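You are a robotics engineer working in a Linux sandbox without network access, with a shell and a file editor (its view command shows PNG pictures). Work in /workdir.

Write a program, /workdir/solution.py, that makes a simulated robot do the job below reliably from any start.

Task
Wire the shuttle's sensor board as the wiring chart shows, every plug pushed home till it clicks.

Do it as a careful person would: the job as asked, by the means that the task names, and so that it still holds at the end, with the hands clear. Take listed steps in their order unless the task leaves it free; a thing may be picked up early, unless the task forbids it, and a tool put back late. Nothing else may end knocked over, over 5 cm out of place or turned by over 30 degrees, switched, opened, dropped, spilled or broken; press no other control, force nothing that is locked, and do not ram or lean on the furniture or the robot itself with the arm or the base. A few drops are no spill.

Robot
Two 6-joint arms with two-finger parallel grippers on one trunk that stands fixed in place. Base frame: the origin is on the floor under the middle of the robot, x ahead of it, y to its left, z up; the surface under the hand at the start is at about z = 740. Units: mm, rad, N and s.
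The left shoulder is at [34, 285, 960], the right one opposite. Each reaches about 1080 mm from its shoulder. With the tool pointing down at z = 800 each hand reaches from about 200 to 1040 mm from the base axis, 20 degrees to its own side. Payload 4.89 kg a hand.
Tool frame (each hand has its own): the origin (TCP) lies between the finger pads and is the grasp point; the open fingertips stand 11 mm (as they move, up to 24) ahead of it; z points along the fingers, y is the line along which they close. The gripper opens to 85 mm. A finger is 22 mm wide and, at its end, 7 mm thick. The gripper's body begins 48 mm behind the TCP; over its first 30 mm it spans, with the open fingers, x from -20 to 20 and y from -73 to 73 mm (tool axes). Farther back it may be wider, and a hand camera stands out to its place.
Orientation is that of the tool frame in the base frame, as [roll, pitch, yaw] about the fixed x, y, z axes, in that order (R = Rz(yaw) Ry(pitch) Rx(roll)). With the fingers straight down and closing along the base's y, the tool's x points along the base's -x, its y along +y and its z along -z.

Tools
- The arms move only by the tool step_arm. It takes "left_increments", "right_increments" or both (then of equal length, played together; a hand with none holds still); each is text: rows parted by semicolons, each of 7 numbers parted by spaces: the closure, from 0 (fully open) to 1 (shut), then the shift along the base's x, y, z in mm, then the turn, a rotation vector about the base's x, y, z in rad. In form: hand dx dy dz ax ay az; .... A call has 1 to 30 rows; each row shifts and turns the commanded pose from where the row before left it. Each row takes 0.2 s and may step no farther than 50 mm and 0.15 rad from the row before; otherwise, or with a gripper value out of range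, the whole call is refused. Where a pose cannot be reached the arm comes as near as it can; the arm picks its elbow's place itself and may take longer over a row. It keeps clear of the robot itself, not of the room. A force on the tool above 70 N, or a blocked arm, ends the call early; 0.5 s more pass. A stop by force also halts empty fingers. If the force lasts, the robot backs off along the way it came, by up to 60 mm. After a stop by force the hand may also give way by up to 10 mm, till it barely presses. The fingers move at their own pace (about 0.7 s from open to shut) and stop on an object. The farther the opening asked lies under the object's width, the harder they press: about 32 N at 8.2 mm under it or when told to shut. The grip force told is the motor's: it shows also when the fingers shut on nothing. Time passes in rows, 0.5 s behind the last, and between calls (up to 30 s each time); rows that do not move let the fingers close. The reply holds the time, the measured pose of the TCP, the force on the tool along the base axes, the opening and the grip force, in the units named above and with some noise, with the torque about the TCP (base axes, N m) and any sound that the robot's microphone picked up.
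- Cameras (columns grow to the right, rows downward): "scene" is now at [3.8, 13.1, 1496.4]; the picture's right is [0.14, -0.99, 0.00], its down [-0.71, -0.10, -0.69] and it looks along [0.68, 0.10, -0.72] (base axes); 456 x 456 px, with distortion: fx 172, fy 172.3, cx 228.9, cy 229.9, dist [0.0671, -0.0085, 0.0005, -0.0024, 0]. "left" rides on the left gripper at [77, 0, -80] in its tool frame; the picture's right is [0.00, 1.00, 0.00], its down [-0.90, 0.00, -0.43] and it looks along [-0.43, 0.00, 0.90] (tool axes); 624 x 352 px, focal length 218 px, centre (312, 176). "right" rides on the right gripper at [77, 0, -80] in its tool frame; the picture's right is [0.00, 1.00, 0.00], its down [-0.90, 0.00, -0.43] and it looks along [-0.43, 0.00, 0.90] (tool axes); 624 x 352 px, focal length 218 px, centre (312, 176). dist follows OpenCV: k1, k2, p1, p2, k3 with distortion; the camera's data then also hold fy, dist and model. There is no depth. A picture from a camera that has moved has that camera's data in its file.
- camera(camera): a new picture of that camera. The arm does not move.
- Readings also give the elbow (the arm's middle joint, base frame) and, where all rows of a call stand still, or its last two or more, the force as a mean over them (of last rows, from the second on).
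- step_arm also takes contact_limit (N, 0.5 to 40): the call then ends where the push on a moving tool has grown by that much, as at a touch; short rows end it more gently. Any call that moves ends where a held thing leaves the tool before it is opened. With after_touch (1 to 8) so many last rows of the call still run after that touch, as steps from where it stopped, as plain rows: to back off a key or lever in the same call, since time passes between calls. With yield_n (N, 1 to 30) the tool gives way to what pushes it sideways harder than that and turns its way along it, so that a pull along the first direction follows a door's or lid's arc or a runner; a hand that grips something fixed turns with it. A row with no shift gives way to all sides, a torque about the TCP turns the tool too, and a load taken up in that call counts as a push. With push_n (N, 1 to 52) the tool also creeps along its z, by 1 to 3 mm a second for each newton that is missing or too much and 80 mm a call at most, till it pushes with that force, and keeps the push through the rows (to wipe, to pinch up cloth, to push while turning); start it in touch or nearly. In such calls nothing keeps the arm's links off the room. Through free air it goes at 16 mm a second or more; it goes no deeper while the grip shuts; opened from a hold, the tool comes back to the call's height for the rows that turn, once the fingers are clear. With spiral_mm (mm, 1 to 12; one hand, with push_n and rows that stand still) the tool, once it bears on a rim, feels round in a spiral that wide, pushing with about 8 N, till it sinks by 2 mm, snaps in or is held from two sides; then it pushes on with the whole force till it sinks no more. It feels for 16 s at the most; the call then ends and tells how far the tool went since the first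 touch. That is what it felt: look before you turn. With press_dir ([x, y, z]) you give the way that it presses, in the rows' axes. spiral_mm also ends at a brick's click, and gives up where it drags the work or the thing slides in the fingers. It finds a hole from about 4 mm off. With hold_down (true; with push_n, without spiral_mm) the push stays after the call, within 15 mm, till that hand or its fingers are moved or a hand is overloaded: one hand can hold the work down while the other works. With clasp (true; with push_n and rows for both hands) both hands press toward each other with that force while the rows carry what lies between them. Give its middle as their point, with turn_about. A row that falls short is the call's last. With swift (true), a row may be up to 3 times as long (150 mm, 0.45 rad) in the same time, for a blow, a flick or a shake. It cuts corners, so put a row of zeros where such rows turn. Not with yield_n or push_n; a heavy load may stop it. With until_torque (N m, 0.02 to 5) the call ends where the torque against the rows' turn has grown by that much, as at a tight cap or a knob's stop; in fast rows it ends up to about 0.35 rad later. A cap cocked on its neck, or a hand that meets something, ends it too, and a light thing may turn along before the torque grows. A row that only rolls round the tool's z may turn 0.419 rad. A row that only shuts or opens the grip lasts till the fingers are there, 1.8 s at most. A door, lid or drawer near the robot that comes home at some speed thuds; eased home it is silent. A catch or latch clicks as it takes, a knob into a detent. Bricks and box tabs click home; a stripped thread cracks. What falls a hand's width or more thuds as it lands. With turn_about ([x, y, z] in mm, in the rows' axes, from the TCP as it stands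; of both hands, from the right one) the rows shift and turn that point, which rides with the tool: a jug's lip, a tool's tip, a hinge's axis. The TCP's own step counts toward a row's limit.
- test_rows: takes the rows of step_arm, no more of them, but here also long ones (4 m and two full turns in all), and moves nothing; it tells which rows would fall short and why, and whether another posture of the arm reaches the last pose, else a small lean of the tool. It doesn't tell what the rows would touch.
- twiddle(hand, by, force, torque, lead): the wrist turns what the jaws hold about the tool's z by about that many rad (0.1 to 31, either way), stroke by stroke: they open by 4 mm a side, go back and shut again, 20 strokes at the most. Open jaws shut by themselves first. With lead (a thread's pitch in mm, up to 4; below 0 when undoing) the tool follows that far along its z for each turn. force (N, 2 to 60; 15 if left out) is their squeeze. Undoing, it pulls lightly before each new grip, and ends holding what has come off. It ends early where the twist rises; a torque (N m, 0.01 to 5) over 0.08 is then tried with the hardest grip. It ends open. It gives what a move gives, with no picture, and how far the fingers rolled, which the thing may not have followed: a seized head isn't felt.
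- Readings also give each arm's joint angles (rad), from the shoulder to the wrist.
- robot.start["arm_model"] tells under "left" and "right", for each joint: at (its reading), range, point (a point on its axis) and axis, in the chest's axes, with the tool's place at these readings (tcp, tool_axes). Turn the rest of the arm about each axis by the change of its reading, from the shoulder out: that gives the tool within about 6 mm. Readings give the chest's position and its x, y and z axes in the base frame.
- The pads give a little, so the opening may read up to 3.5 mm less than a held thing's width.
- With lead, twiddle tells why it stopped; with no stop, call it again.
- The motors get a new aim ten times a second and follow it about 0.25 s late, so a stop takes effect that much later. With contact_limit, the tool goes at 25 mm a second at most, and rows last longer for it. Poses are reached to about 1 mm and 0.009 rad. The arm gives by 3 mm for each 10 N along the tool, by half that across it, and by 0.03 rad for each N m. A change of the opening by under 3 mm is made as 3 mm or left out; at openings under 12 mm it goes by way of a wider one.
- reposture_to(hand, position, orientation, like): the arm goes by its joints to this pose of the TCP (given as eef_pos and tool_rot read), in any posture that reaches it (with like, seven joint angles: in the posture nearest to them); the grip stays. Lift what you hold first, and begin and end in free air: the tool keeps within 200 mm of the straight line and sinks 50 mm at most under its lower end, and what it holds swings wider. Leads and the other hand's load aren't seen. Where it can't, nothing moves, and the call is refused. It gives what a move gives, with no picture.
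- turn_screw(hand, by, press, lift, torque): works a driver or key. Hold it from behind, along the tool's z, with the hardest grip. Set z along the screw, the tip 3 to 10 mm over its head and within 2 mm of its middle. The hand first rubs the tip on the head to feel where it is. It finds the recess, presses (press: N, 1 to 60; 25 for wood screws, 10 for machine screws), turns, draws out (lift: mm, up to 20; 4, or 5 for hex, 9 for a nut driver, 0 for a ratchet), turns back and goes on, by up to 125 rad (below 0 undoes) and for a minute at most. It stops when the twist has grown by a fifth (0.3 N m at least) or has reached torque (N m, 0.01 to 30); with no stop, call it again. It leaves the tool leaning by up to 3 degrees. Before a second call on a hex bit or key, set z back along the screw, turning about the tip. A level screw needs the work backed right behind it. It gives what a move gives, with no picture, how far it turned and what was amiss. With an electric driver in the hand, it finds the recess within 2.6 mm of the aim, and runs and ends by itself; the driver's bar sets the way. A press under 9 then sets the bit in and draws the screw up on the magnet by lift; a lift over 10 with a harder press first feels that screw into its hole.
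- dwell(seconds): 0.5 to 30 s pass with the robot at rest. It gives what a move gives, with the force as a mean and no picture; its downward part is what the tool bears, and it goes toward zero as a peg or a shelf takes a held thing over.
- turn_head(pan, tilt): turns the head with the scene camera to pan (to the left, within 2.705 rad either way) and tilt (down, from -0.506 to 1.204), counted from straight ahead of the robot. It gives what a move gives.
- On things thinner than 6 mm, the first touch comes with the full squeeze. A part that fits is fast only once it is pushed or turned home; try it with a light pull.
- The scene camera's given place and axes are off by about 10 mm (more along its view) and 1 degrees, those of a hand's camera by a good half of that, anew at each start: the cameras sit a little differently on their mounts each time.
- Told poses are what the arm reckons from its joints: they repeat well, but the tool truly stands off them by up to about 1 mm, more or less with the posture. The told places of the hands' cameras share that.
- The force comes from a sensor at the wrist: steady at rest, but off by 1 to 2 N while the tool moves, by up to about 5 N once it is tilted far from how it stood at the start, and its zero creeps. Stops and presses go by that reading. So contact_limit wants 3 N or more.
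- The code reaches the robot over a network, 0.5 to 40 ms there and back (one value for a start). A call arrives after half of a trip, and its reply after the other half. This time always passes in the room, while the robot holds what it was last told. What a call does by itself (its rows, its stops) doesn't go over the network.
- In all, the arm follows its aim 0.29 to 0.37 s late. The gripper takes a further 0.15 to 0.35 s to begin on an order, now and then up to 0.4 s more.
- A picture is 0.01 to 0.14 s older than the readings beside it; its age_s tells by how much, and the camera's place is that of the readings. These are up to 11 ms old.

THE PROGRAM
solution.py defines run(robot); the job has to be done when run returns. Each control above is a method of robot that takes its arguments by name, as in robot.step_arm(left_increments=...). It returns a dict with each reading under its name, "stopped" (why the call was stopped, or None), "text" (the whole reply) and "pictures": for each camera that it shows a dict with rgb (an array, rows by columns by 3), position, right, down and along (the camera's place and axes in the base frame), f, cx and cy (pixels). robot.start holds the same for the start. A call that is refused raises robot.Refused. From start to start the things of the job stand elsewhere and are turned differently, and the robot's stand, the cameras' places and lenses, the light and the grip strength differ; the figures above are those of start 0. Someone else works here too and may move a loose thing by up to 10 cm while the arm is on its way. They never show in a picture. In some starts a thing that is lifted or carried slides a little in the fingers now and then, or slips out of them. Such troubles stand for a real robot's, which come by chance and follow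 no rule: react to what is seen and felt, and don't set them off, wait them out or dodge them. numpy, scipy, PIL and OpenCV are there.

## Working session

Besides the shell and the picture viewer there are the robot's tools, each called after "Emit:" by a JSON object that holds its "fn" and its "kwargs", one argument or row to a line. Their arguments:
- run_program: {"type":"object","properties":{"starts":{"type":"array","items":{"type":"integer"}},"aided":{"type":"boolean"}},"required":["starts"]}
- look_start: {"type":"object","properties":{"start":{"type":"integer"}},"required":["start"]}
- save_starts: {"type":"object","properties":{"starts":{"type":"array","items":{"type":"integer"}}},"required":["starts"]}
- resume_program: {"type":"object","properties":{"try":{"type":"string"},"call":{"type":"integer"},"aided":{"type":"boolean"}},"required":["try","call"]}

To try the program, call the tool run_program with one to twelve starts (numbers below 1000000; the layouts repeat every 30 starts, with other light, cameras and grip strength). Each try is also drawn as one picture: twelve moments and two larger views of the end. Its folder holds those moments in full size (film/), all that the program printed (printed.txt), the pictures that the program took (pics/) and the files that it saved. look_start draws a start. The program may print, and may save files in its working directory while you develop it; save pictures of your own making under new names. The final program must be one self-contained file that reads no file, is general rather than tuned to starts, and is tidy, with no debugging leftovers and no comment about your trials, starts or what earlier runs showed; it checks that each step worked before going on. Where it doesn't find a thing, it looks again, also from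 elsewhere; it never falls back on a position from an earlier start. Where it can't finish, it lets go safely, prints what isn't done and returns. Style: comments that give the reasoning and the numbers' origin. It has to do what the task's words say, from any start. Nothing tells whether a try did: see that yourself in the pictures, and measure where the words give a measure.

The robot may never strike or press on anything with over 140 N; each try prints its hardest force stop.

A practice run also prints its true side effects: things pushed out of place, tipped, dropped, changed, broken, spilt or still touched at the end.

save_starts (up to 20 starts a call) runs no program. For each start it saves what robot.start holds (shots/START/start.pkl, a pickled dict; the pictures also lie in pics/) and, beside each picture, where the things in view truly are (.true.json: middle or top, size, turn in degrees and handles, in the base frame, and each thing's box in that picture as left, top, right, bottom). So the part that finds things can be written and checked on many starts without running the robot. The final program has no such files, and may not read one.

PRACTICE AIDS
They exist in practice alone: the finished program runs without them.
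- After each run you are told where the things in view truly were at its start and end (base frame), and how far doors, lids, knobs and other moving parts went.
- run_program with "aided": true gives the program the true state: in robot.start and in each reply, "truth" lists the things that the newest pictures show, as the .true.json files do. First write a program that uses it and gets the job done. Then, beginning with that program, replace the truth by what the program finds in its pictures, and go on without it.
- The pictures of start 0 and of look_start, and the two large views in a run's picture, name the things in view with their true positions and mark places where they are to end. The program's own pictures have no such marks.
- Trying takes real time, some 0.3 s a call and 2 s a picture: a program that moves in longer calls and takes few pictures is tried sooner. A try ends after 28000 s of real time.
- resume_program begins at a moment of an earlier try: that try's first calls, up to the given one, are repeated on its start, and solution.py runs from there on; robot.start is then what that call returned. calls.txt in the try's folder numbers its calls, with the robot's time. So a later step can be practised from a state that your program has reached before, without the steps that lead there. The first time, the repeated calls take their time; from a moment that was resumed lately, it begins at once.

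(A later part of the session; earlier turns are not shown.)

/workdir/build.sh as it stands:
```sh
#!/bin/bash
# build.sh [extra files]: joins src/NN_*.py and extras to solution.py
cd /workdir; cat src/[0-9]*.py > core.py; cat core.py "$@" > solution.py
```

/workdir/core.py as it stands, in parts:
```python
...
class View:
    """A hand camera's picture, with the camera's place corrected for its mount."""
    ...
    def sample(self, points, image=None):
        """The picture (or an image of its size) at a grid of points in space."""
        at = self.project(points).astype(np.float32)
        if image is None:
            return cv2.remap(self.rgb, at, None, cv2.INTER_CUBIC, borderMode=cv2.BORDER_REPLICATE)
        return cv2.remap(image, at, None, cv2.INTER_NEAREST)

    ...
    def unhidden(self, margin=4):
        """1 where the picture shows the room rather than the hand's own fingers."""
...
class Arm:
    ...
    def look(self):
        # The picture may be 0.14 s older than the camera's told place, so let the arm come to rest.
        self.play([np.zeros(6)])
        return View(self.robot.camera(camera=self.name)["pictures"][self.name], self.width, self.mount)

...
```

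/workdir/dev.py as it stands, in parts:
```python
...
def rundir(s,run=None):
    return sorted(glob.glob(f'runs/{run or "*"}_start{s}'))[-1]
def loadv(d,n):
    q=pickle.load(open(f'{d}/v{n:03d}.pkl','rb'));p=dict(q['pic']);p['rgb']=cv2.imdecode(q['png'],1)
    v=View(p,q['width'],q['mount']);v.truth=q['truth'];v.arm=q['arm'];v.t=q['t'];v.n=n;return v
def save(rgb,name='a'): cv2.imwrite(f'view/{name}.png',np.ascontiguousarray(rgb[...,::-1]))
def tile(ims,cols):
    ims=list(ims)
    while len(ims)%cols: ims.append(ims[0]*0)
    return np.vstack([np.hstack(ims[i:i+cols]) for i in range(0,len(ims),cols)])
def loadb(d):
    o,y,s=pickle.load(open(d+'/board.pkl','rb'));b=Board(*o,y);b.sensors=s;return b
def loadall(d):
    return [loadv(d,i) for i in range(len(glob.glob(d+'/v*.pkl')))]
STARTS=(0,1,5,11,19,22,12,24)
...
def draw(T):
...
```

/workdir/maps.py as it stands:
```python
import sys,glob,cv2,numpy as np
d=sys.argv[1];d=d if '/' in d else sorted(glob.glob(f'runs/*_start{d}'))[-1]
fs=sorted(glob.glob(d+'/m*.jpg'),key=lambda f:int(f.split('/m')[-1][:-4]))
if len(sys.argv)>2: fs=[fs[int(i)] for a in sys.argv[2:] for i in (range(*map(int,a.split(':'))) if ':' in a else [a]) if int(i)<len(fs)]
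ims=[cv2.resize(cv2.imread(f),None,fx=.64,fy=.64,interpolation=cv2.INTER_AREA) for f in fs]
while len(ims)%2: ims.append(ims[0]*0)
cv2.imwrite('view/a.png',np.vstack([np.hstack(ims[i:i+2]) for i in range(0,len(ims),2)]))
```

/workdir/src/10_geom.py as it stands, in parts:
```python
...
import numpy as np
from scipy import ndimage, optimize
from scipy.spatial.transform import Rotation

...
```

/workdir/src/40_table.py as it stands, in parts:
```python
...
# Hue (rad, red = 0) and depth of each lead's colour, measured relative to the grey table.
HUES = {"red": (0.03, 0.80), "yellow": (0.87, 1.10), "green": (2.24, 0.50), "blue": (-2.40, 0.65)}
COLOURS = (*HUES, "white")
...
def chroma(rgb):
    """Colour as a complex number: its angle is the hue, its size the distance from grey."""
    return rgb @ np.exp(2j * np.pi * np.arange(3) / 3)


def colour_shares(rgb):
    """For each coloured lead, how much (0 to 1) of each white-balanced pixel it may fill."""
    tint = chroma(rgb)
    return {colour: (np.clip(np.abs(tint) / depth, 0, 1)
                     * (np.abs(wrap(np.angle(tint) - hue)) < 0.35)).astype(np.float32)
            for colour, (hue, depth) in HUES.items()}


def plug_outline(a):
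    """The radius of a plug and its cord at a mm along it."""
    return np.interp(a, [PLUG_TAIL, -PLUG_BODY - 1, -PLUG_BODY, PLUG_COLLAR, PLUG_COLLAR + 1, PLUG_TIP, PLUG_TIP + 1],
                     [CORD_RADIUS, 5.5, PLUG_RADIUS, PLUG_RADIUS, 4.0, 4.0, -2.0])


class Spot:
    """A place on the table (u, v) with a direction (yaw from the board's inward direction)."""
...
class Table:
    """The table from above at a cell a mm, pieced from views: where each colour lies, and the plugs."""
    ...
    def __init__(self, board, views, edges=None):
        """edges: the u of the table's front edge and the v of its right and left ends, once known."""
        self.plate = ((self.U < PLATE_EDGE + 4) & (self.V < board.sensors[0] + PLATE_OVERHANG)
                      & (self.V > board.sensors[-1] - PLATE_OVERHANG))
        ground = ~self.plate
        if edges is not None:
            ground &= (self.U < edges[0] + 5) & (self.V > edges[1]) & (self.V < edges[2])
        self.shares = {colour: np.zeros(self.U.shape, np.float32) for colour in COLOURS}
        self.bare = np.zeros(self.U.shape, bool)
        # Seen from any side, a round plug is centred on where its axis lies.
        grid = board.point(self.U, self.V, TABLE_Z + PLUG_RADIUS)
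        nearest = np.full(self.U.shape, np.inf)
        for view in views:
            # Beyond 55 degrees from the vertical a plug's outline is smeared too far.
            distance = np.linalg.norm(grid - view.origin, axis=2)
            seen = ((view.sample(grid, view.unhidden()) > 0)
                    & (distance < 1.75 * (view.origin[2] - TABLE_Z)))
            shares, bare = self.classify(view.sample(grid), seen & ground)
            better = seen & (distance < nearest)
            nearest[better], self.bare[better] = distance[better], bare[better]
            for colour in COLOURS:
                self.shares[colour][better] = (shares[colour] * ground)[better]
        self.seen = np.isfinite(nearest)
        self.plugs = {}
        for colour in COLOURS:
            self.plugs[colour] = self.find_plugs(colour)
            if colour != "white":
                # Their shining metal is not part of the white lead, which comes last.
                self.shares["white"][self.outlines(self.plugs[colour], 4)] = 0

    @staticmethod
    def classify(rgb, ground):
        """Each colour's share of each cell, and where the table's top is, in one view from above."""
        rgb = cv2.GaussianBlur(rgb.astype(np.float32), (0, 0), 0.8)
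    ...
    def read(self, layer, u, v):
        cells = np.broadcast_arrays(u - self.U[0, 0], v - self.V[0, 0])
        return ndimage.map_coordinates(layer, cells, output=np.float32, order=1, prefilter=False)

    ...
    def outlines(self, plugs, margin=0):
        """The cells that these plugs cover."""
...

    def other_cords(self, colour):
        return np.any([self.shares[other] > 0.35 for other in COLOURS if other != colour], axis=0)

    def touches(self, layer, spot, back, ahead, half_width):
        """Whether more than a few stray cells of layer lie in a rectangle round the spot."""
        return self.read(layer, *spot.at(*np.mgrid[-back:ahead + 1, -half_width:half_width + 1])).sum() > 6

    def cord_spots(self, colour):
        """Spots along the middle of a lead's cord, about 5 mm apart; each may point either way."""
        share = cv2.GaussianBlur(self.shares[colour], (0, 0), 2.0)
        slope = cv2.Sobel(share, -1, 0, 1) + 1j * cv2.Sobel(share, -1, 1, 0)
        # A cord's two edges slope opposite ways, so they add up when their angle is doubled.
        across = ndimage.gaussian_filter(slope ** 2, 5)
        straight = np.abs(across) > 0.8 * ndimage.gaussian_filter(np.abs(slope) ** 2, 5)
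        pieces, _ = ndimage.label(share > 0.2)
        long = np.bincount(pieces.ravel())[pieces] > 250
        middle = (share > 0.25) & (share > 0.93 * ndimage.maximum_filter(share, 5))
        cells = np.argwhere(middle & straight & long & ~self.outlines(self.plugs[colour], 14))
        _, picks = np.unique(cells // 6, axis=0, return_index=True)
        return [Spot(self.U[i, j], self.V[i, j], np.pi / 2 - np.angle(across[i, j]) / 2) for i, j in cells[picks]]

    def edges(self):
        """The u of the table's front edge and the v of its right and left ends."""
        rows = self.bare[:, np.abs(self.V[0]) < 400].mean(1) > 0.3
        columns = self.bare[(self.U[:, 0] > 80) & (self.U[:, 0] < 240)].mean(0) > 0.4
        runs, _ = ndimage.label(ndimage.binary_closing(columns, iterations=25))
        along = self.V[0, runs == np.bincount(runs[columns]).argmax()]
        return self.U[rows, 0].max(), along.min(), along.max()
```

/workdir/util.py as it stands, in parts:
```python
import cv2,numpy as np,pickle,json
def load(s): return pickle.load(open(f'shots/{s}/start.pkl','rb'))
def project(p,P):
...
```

View /workdir/view/b.png

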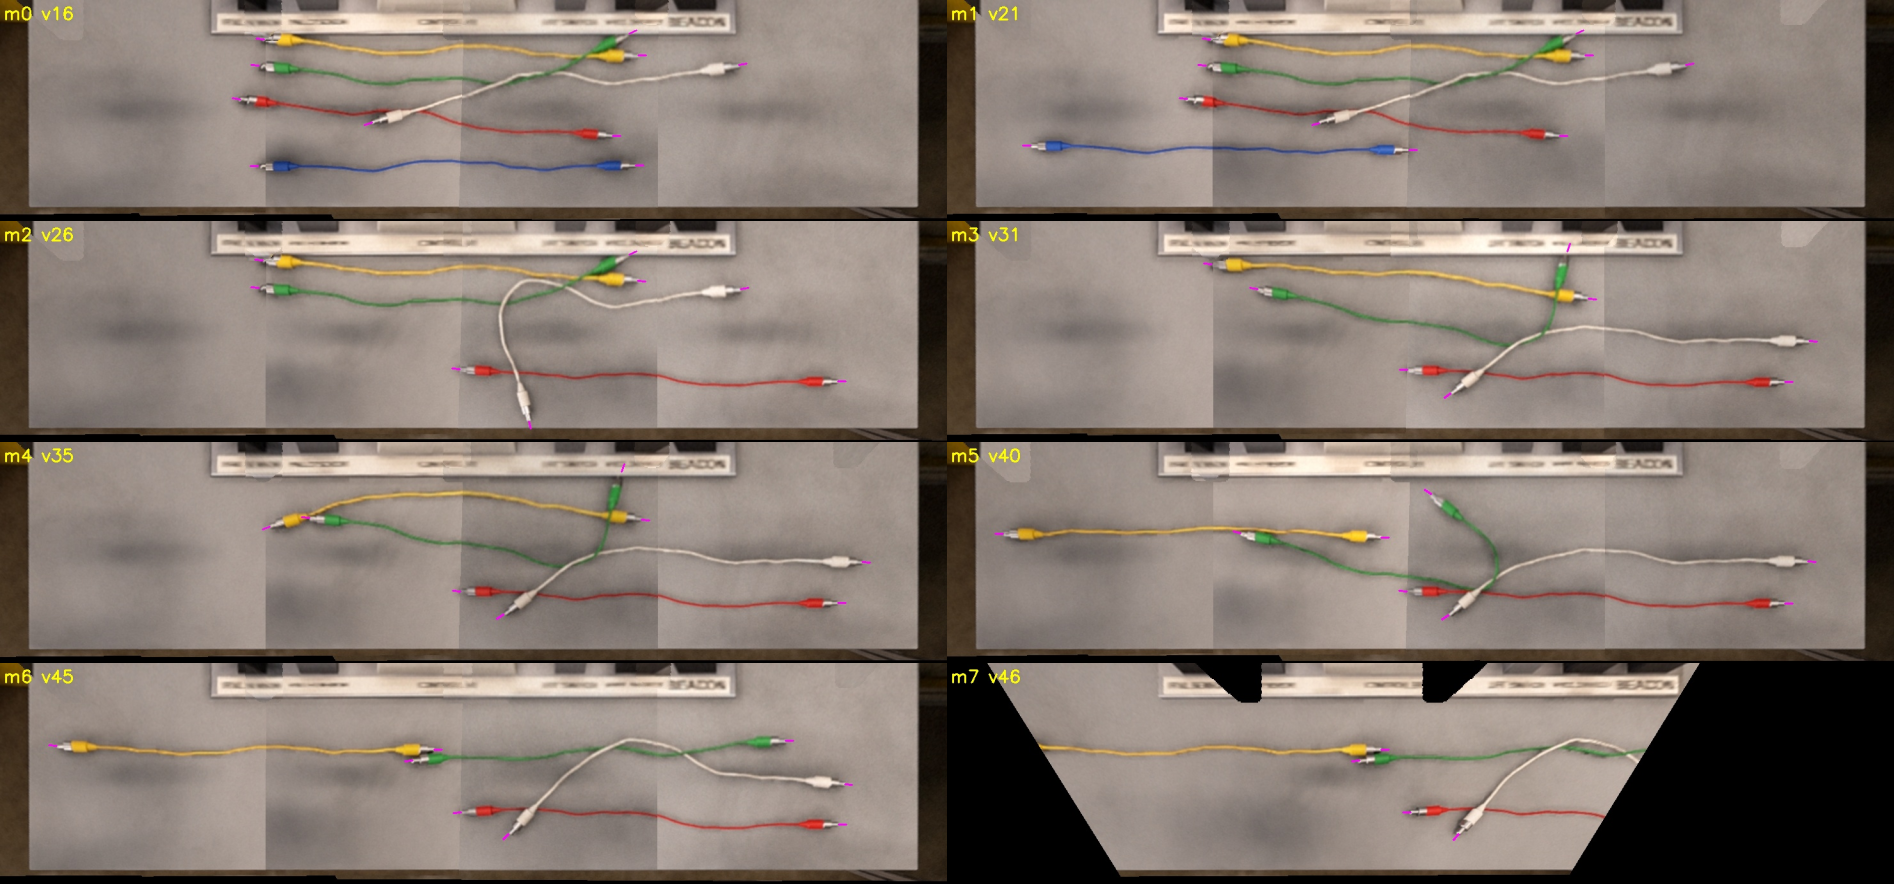

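View /workdir/view/a.png

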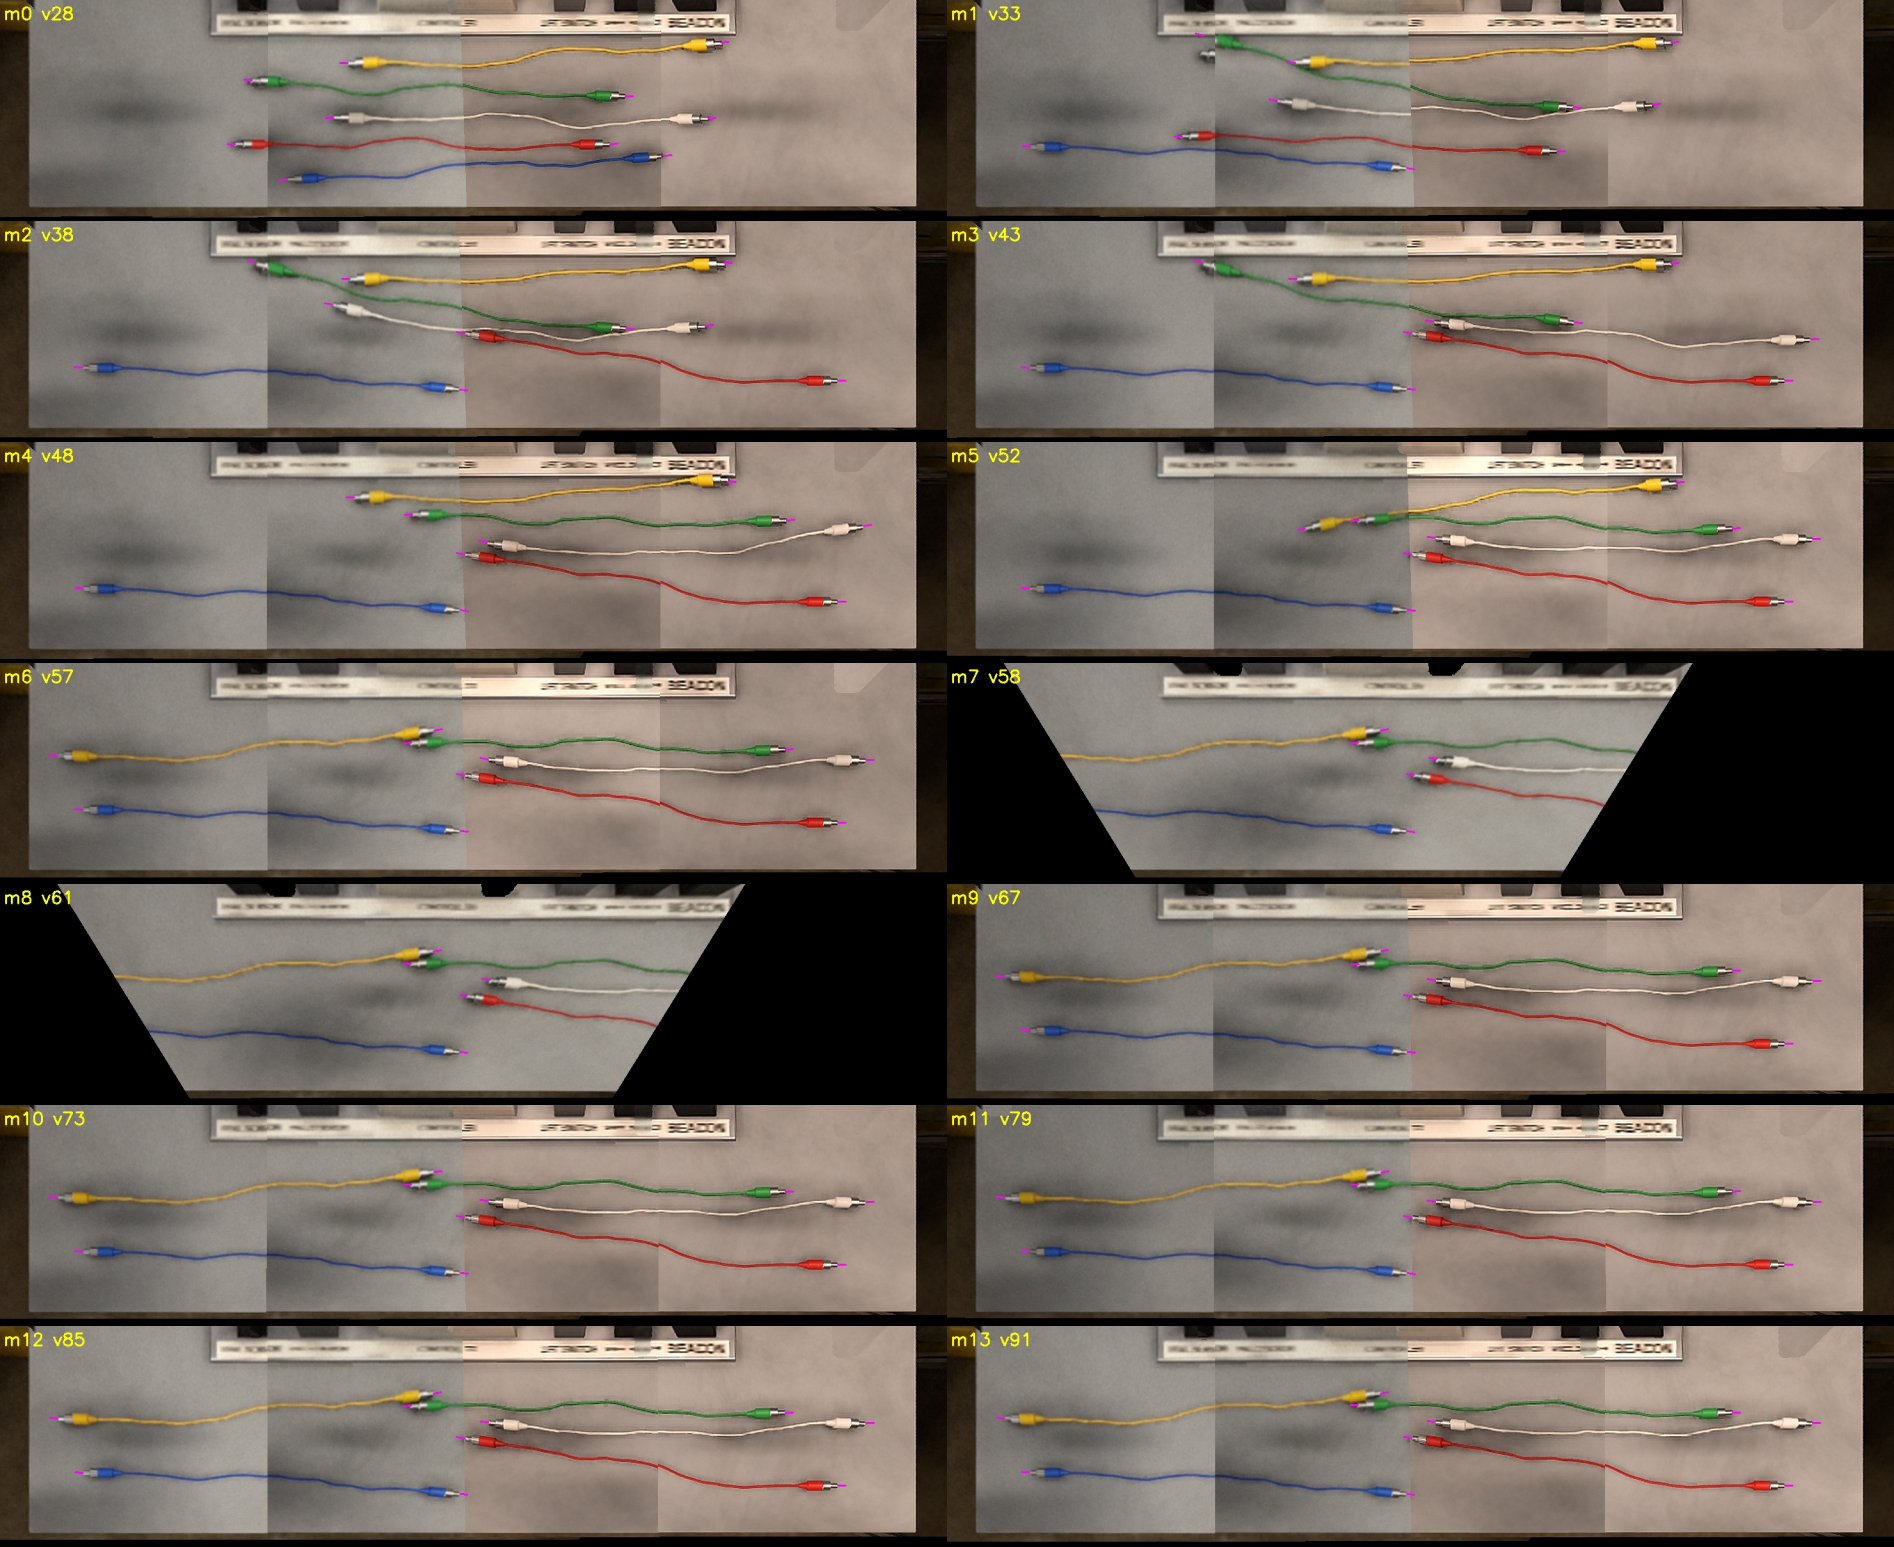

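```bash
cd /workdir
grep '^#' runs/010_start1/log.txt | cut -c1-150 | sed -n '/pushed green 40/,$p' | grep -v "'b': \[\], 'w': \[\]}x" | head -50 | grep -v ' map '; ls runs/010_start1/m*.jpg | wc -l; grep -c . runs/010_start1/log.txt;  grep -E "pushed| map " runs/010_start1/log.txt | grep -A1 pushed | cut -c1-60
```

```text
# v108 pushed green 40.0 short -17.716060062621473 ['snap'] [17.715 -0.769  0.968]
# v110 connect green -190.1069629239224 plug(92,-399,-1.25)/1.2
# v111 pushed green -190.1069629239224 short -17.75030872815315 ['snap'] [17.751  0.338  1.168]
# v113 connect yellow 200.06605136531928 plug(126,527,1.32)/1.2
# v114 pushed yellow 200.06605136531928 short -16.68194111264115 ['snap'] [16.681 -0.435 -0.332]
# v116 connect white -290.3258284862465 plug(164,-536,-1.65)/1.2
# v117 pushed white -290.3258284862465 short -15.597146914413983 ['snap'] [15.597 -0.044  1.868]
# v119 connect red -389.86887121820314 plug(236,-456,-1.72)/1.2
# v120 pushed red -389.86887121820314 short -16.94266773262995 ['snap'] [16.942 -0.201  0.168]
30
496
# v51 pushed yellow 80.0 short -15.957969802879958 ['snap'] 
# v52 map 9 {'r': [(211,-58,1.64)], 'y': [], 'g': [(130,22,1
--
# v76 pushed white -80.0 short -17.789752541064786 ['snap'] 
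# v77 map 15 {'r': [(212,-59,1.63)], 'y': [], 'g': [(126,17,
# v79 pushed red -40.0 short -18.331221951396625 ['snap'] [1
# v80 map 16 {'r': [(46,-49,0.37)], 'y': [], 'g': [(126,17,1
--
# v108 pushed green 40.0 short -17.716060062621473 ['snap'] 
# v109 map 25 {'r': [(236,-461,-1.72)], 'y': [], 'g': [(93,-
# v111 pushed green -190.1069629239224 short -17.75030872815
# v112 map 26 {'r': [], 'y': [(126,523,1.32)], 'g': [], 'b':
# v114 pushed yellow 200.06605136531928 short -16.6819411126
# v115 map 27 {'r': [(235,-451,-1.76)], 'y': [], 'g': [], 'b
# v117 pushed white -290.3258284862465 short -15.59714691441
# v118 map 28 {'r': [(236,-452,-1.73)], 'y': [], 'g': [], 'b
# v120 pushed red -389.86887121820314 short -16.942667732629
# v124 map 29 {'r': [(46,-371,-0.36)], 'y': [], 'g': [], 'b'
```

```bash
cd /workdir && python maps.py 1 23 25:30; python - <<'E'
from dev import *
d=rundir(1,'010')
save(tile([loadv(d,n).rgb[60:300,172:452] for n in (51,76,79,108,111,114,117,120)],4),'b')
E
```

```text
(no output)
```

View /workdir/view/a.png

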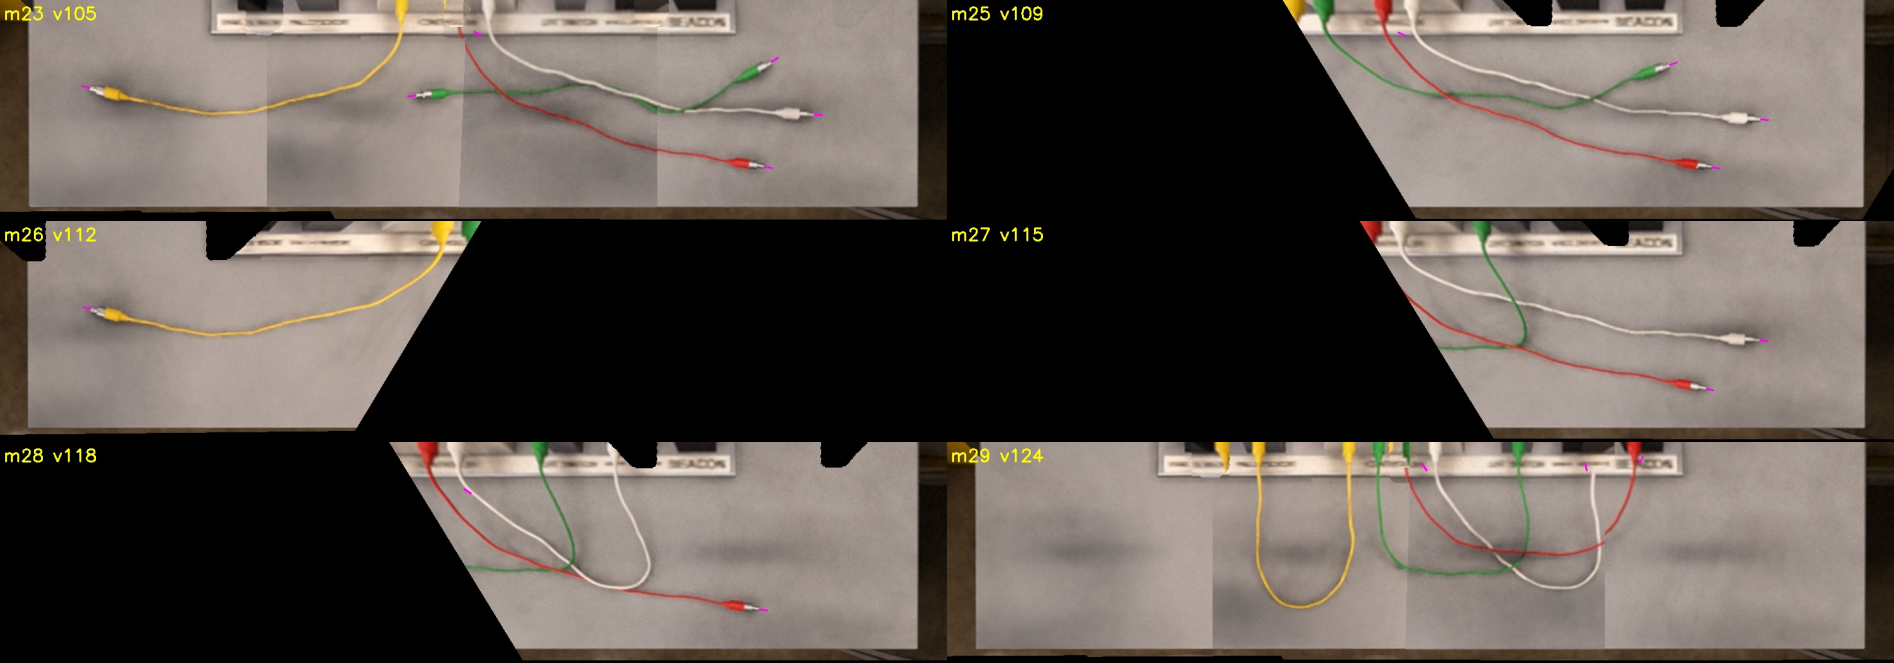

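View /workdir/view/b.png

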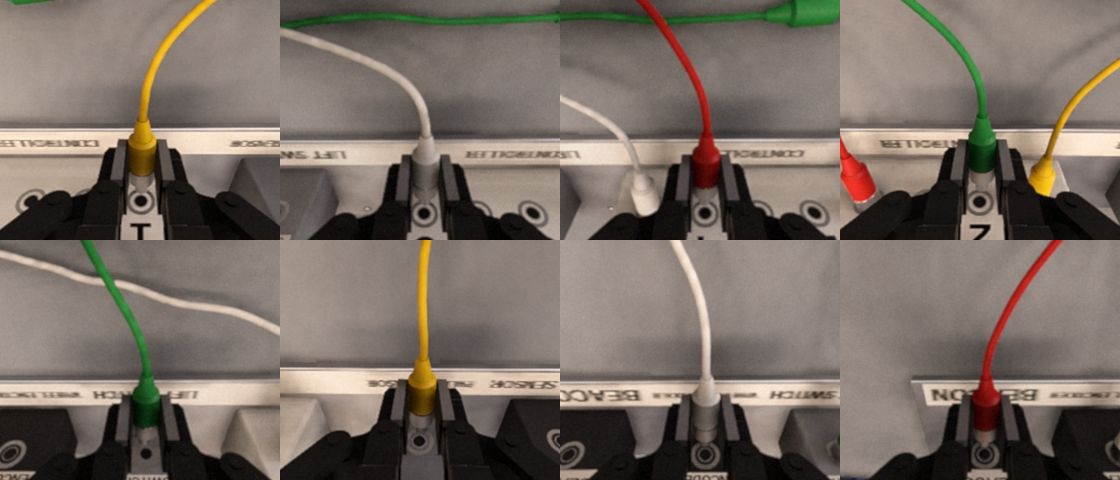

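```bash
cd /workdir && cat > t3.py <<'E'
from dev import *
out=[]
for s in range(30):
    st=pickle.load(open(f'shots/{s}/start.pkl','rb'))
    tr=json.load(open(glob.glob(f'shots/{s}/**/*scene*.true.json',recursive=True)[0]))
    tr=tr if isinstance(tr,list) else tr.get('things',tr)
    y0=np.mean([t['centre'][1] for t in tr if 'lead' in t['name']])
    x,y=np.mgrid[890:585:-1,470:-470:-1].astype(float);g=np.dstack([x,y+y0,x*0+744])
    best=np.full(x.shape,1e9);im=np.zeros(x.shape+(3,),np.uint8)
    for c in ('left','right'):
        w=View(st['pictures'][c],85,np.zeros(6))
        ok=w.sample(g,w.unhidden())>0;dist=np.linalg.norm(g-w.origin,axis=2)
        p=w.sample(g).astype(float);p=np.clip(p*140/np.median(p[ok],0),0,255)
        m=ok&(dist<best);im[m]=p[m];best[m]=dist[m]
    im=cv2.resize(im,None,fx=.66,fy=.66,interpolation=cv2.INTER_AREA);cv2.putText(im,str(s),(3,40),0,.8,(0,0,0),2)
    if s not in STARTS: out.append(im)
save(tile(out,3))
E
python t3.py
```

```text
(no output)
```

View /workdir/view/a.png

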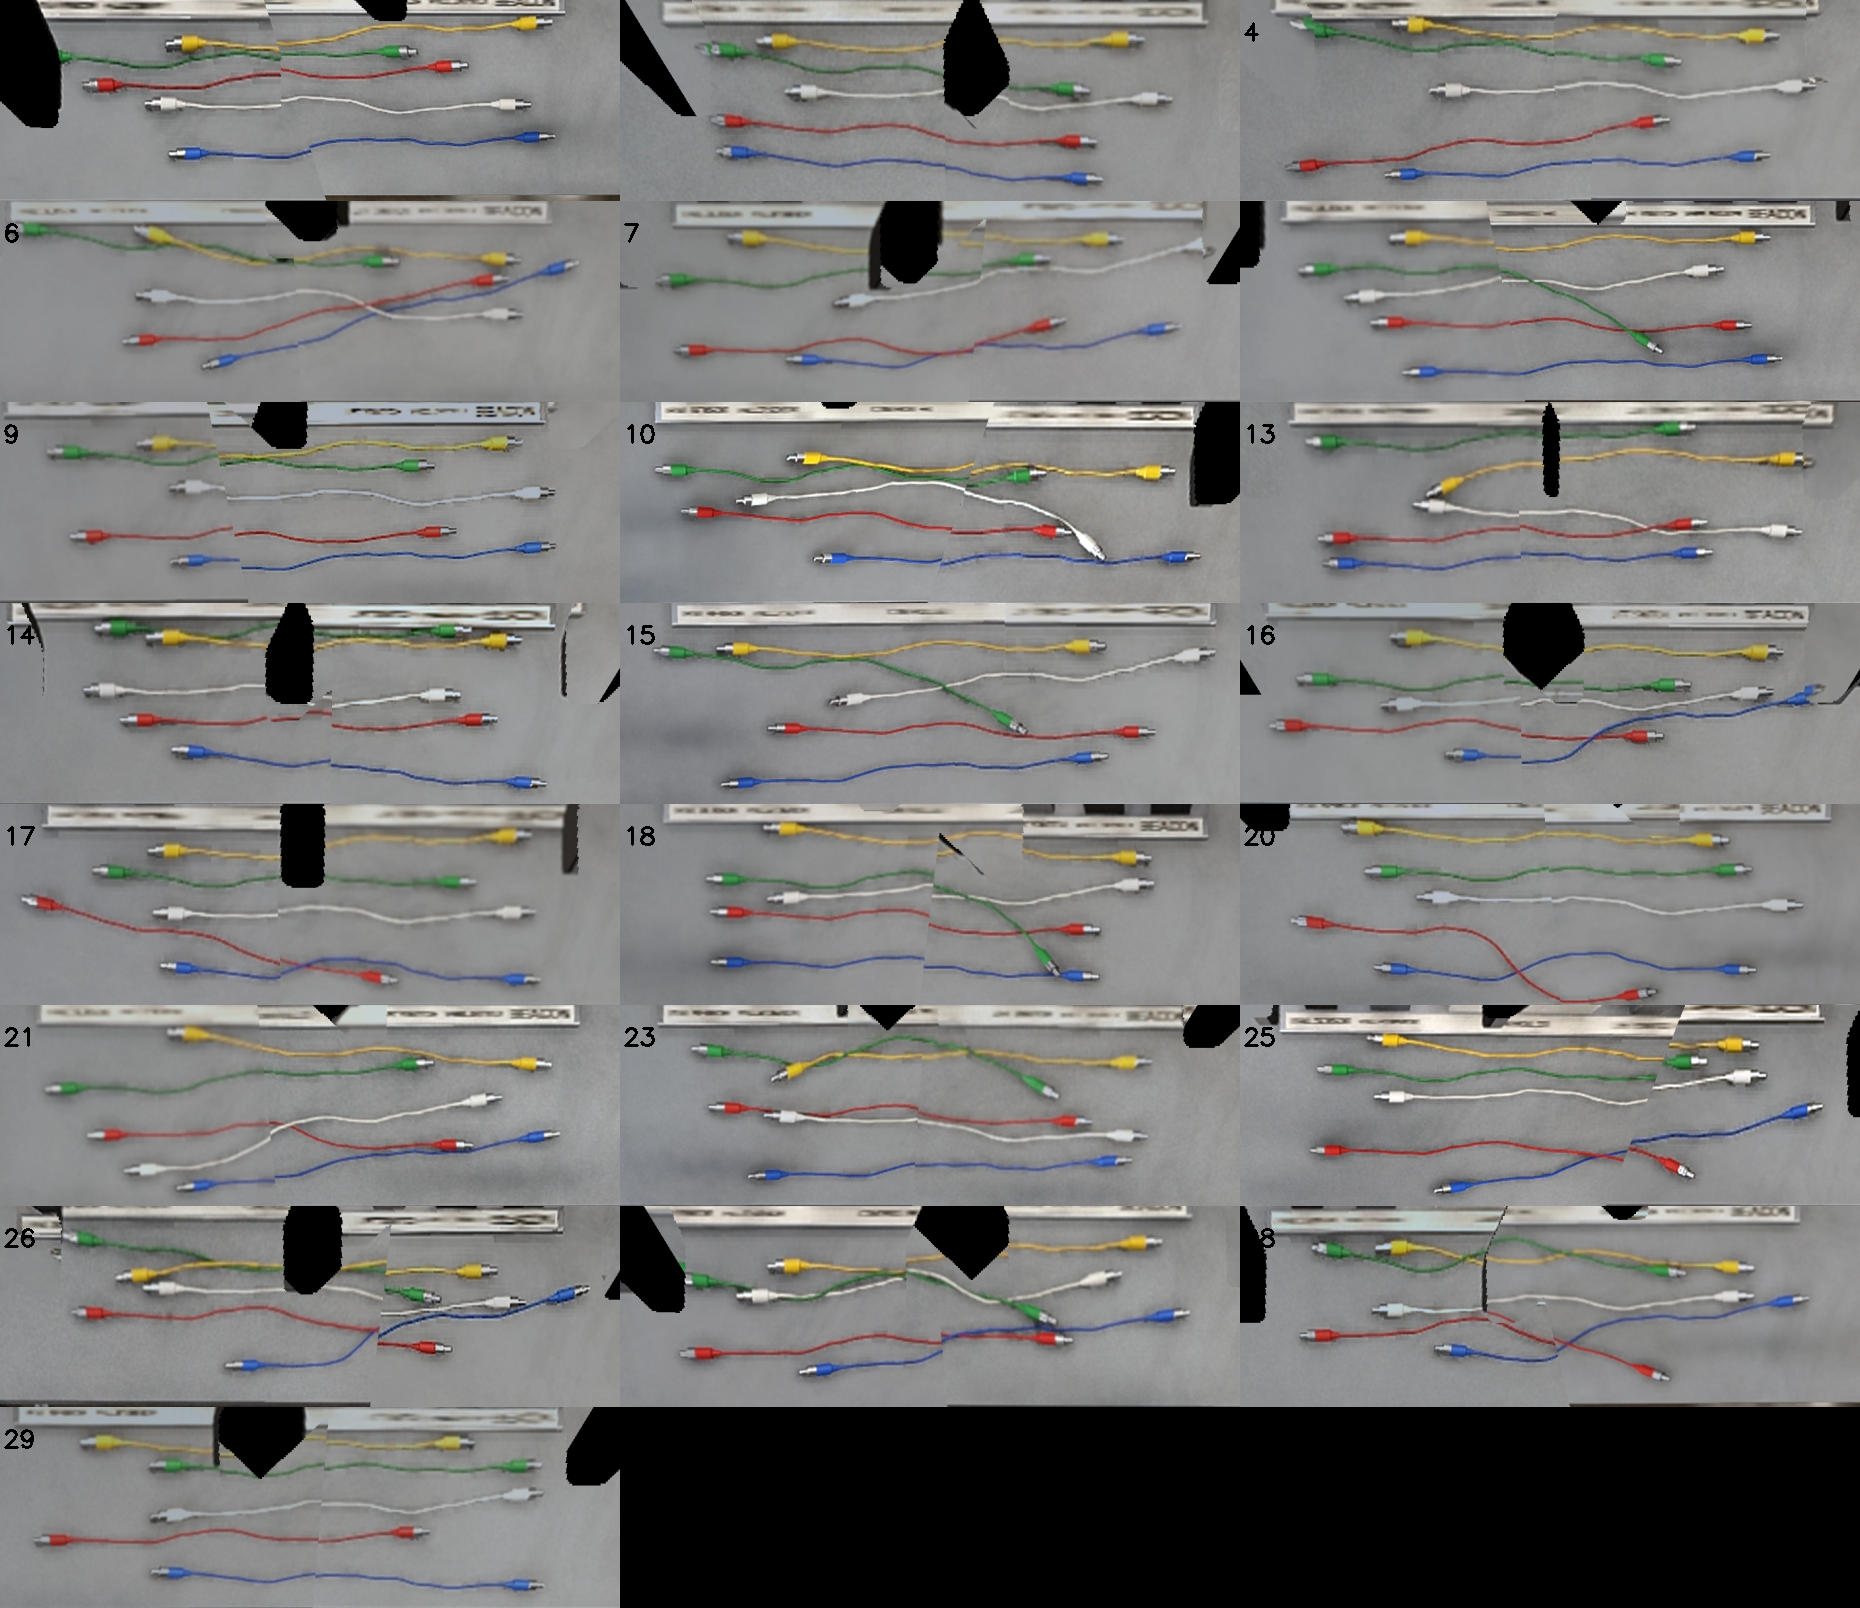

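```bash
cd /workdir && cp -r src src_v1 && python - <<'E'
s=open('src/40_table.py').read()
old=s[s.index("def colour_shares"):s.index("def plug_outline")]
new='''def colour_shares(rgb):
    """For each coloured lead, how much (0 to 1) of each white-balanced pixel it fills.

    A hue between two leads' hues is shared between them, as where their cords cross.
    """
    tint = chroma(rgb)
    knots = [hue + edge for hue, _ in HUES.values() for edge in (-0.2, 0.2)]
    return {colour: np.clip(np.abs(tint) / depth, 0, 1)
            * np.interp(np.angle(tint), knots, np.repeat([other == colour for other in HUES], 2), period=2 * np.pi)
            for colour, (_, depth) in HUES.items()}


'''
s=s.replace(old,new)
s=s.replace('"yellow": (0.87, 1.10)','"yellow": (0.90, 1.10)')
old=s[s.index("    def other_cords"):s.index("    def touches")]
new='''    def other_cords(self, colour):
        return np.any([self.cords[other] for other in COLOURS if other != colour], axis=0)

'''
s=s.replace(old,new)
s=s.replace('''        self.plugs = {}
''','''        self.plugs, self.cords = {}, {}
''')
s=s.replace('''                self.shares["white"][self.outlines(self.plugs[colour], 4)] = 0
''','''                self.shares["white"][self.outlines(self.plugs[colour], 4)] = 0
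            # Specks and glints are smaller than 30 mm of cord.
            pieces, _ = ndimage.label(self.shares[colour] > 0.33)
            self.cords[colour] = (pieces > 0) & (np.bincount(pieces.ravel())[pieces] > 150)
''')
s=s.replace('''        pieces, _ = ndimage.label(share > 0.2)
        long = np.bincount(pieces.ravel())[pieces] > 250
''','')
s=s.replace("middle & straight & long & ~","middle & straight & self.cords[colour] & ~")
s=s.replace('''    def edges(self):''','''    def ends(self, colour):
        """A lead's two ends from left to right: its plugs, or where its cord is last seen."""
        ends, u, v = list(self.plugs[colour]), self.U[self.cords[colour]], self.V[self.cords[colour]]
        while len(ends) < 2 and len(u):
            start = ends[0] if ends else Spot(u[0], v[0], 0.0)
            far = np.hypot(u - start.u, v - start.v).argmax()
            ends.append(Spot(u[far], v[far], np.arctan2(v[far] - start.v, start.u - u[far])))
        return sorted(ends, key=lambda end: -end.v)

    def trace(self, colour):
        """The u and v along a lead, left end first, 2 mm apart: the cheapest way over its colour."""
        cost = 1 / (0.03 + cv2.blur(self.shares[colour], (3, 3))[::2, ::2] ** 2)
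        index = np.arange(cost.size).reshape(cost.shape)
        here, graph = index[:-1, 1:-1].ravel(), 0
        for down, right in ((0, 1), (1, -1), (1, 0), (1, 1)):
            there = here + down * cost.shape[1] + right
            price = (cost.flat[here] + cost.flat[there]) * np.hypot(down, right)
            graph = graph + sparse.csr_array((price, (here, there)), shape=(cost.size, cost.size))
        first, last = (np.hypot(self.U - end.u, self.V - end.v)[::2, ::2].argmin() for end in self.ends(colour))
        _, previous = csgraph.dijkstra(graph, directed=False, indices=last, return_predecessors=True)
        way = [first]
        while way[-1] != last:
            way.append(previous[way[-1]])
        u, v = (ndimage.gaussian_filter1d(grid[::2, ::2].flat[way], 2, mode="nearest") for grid in (self.U, self.V))
        length = np.r_[0, np.cumsum(np.hypot(np.diff(u), np.diff(v)))]
        return np.array([np.interp(np.arange(0, length[-1] + 1, 2), length, x) for x in (u, v)])

    def covered(self, colour, way):
        """For each point of a lead's way, how far another colour shows there instead of its own."""
        foreign = np.max([self.read(self.shares[other], *way) for other in COLOURS if other != colour], axis=0)
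        return np.clip(foreign - self.read(self.shares[colour], *way), 0, 1)

    def edges(self):''')
open('src/40_table.py','w').write(s)
s=open('src/10_geom.py').read()
s=s.replace("from scipy import ndimage, optimize\n","from scipy import ndimage, optimize, sparse\nfrom scipy.sparse import csgraph\n")
open('src/10_geom.py','w').write(s)
E
./build.sh; cat > t2.py <<'E'
from dev import *
import time
out=[]
for s in (1,5,11,19,22,24):
    d=rundir(s,'009');b=loadb(d);V=loadall(d)[13:]
    M=[v for v in V if abs(v.tcp[2]-950)<5]
    T=Table(b,M,(305,-740,660));im=np.ascontiguousarray(draw(T)[:,::-1]);t0=time.time();line=''
    for k in COLOURS:
        w=T.trace(k);c=T.covered(k,w)
        for (u,v),x in zip(w.T,c):
            if x>.1: cv2.circle(im,(int(v+800),int(u+20)),3,(0,255,255),-1)
            im[int(u+20.5),int(v+800.5)]=0
        h=len(c)//2
        line+=f' {k} L{2*len(c)} {c[:h].sum():.1f}/{c[h:].sum():.1f}'
    print(s,round(time.time()-t0,1),line);out.append(im[20:320,::-1][:,400:1300])
save(tile(out,2))
# scores of false plugs
d=rundir(0,'010');b=loadb(d)
for n in (116,119,122,125,128,131):
    T=Table(b,[loadv(d,n)],(305,-740,660));print(n,[(k[0],round(p.u),round(p.v),round(p.score,2)) for k in COLOURS for p in T.plugs[k]])
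E
python t2.py
```

```text
1 0.4  red L522 2.0/0.0 yellow L520 0.0/0.7 green L524 0.0/2.9 blue L520 0.0/0.0 white L516 3.4/0.2
5 0.4  red L520 0.0/2.2 yellow L514 2.7/0.0 green L520 10.2/5.2 blue L514 0.0/0.0 white L516 0.0/0.0
11 0.3  red L520 0.0/0.0 yellow L514 0.0/0.0 green L520 5.8/0.0 blue L516 0.0/0.0 white L516 0.0/2.5
19 0.4  red L522 0.0/2.3 yellow L518 0.0/0.0 green L516 0.0/2.4 blue L514 4.8/7.5 white L516 7.7/0.0
22 0.4  red L514 0.0/0.0 yellow L516 3.1/0.0 green L520 0.0/4.6 blue L514 0.0/0.0 white L504 0.0/0.0
24 0.4  red L516 0.0/0.0 yellow L520 2.7/2.6 green L520 11.9/10.9 blue L516 0.0/2.4 white L518 0.0/0.0
116 [('r', 181, -61, np.float64(0.91)), ('g', 97, 23, np.float64(0.9)), ('b', 202, -46, np.float64(0.92)), ('w', 144, -98, np.float64(0.9))]
119 [('r', 181, -61, np.float64(0.91)), ('y', 53, 106, np.float64(0.65)), ('g', 97, 23, np.float64(0.91)), ('b', 202, -46, np.float64(0.92))]
122 [('r', 145, -102, np.float64(0.9)), ('y', 53, 106, np.float64(0.65)), ('g', 97, 23, np.float64(0.91)), ('b', 202, -46, np.float64(0.92)), ('w', 54, -95, np.float64(0.6))]
125 [('r', 47, -51, np.float64(0.68)), ('g', 98, 22, np.float64(0.9)), ('b', 204, -47, np.float64(0.92)), ('w', 58, -99, np.float64(0.63))]
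128 [('r', 47, -57, np.float64(0.68)), ('g', 99, 16, np.float64(0.82)), ('b', 47, -3, np.float64(0.66)), ('w', 55, -103, np.float64(0.65))]
131 [('r', 47, -57, np.float64(0.7)), ('g', 129, 2, np.float64(0.66)), ('b', 63, 415, np.float64(0.86)), ('b', 73, -80, np.float64(0.81)), ('w', 75, -111, np.float64(0.66))]
```

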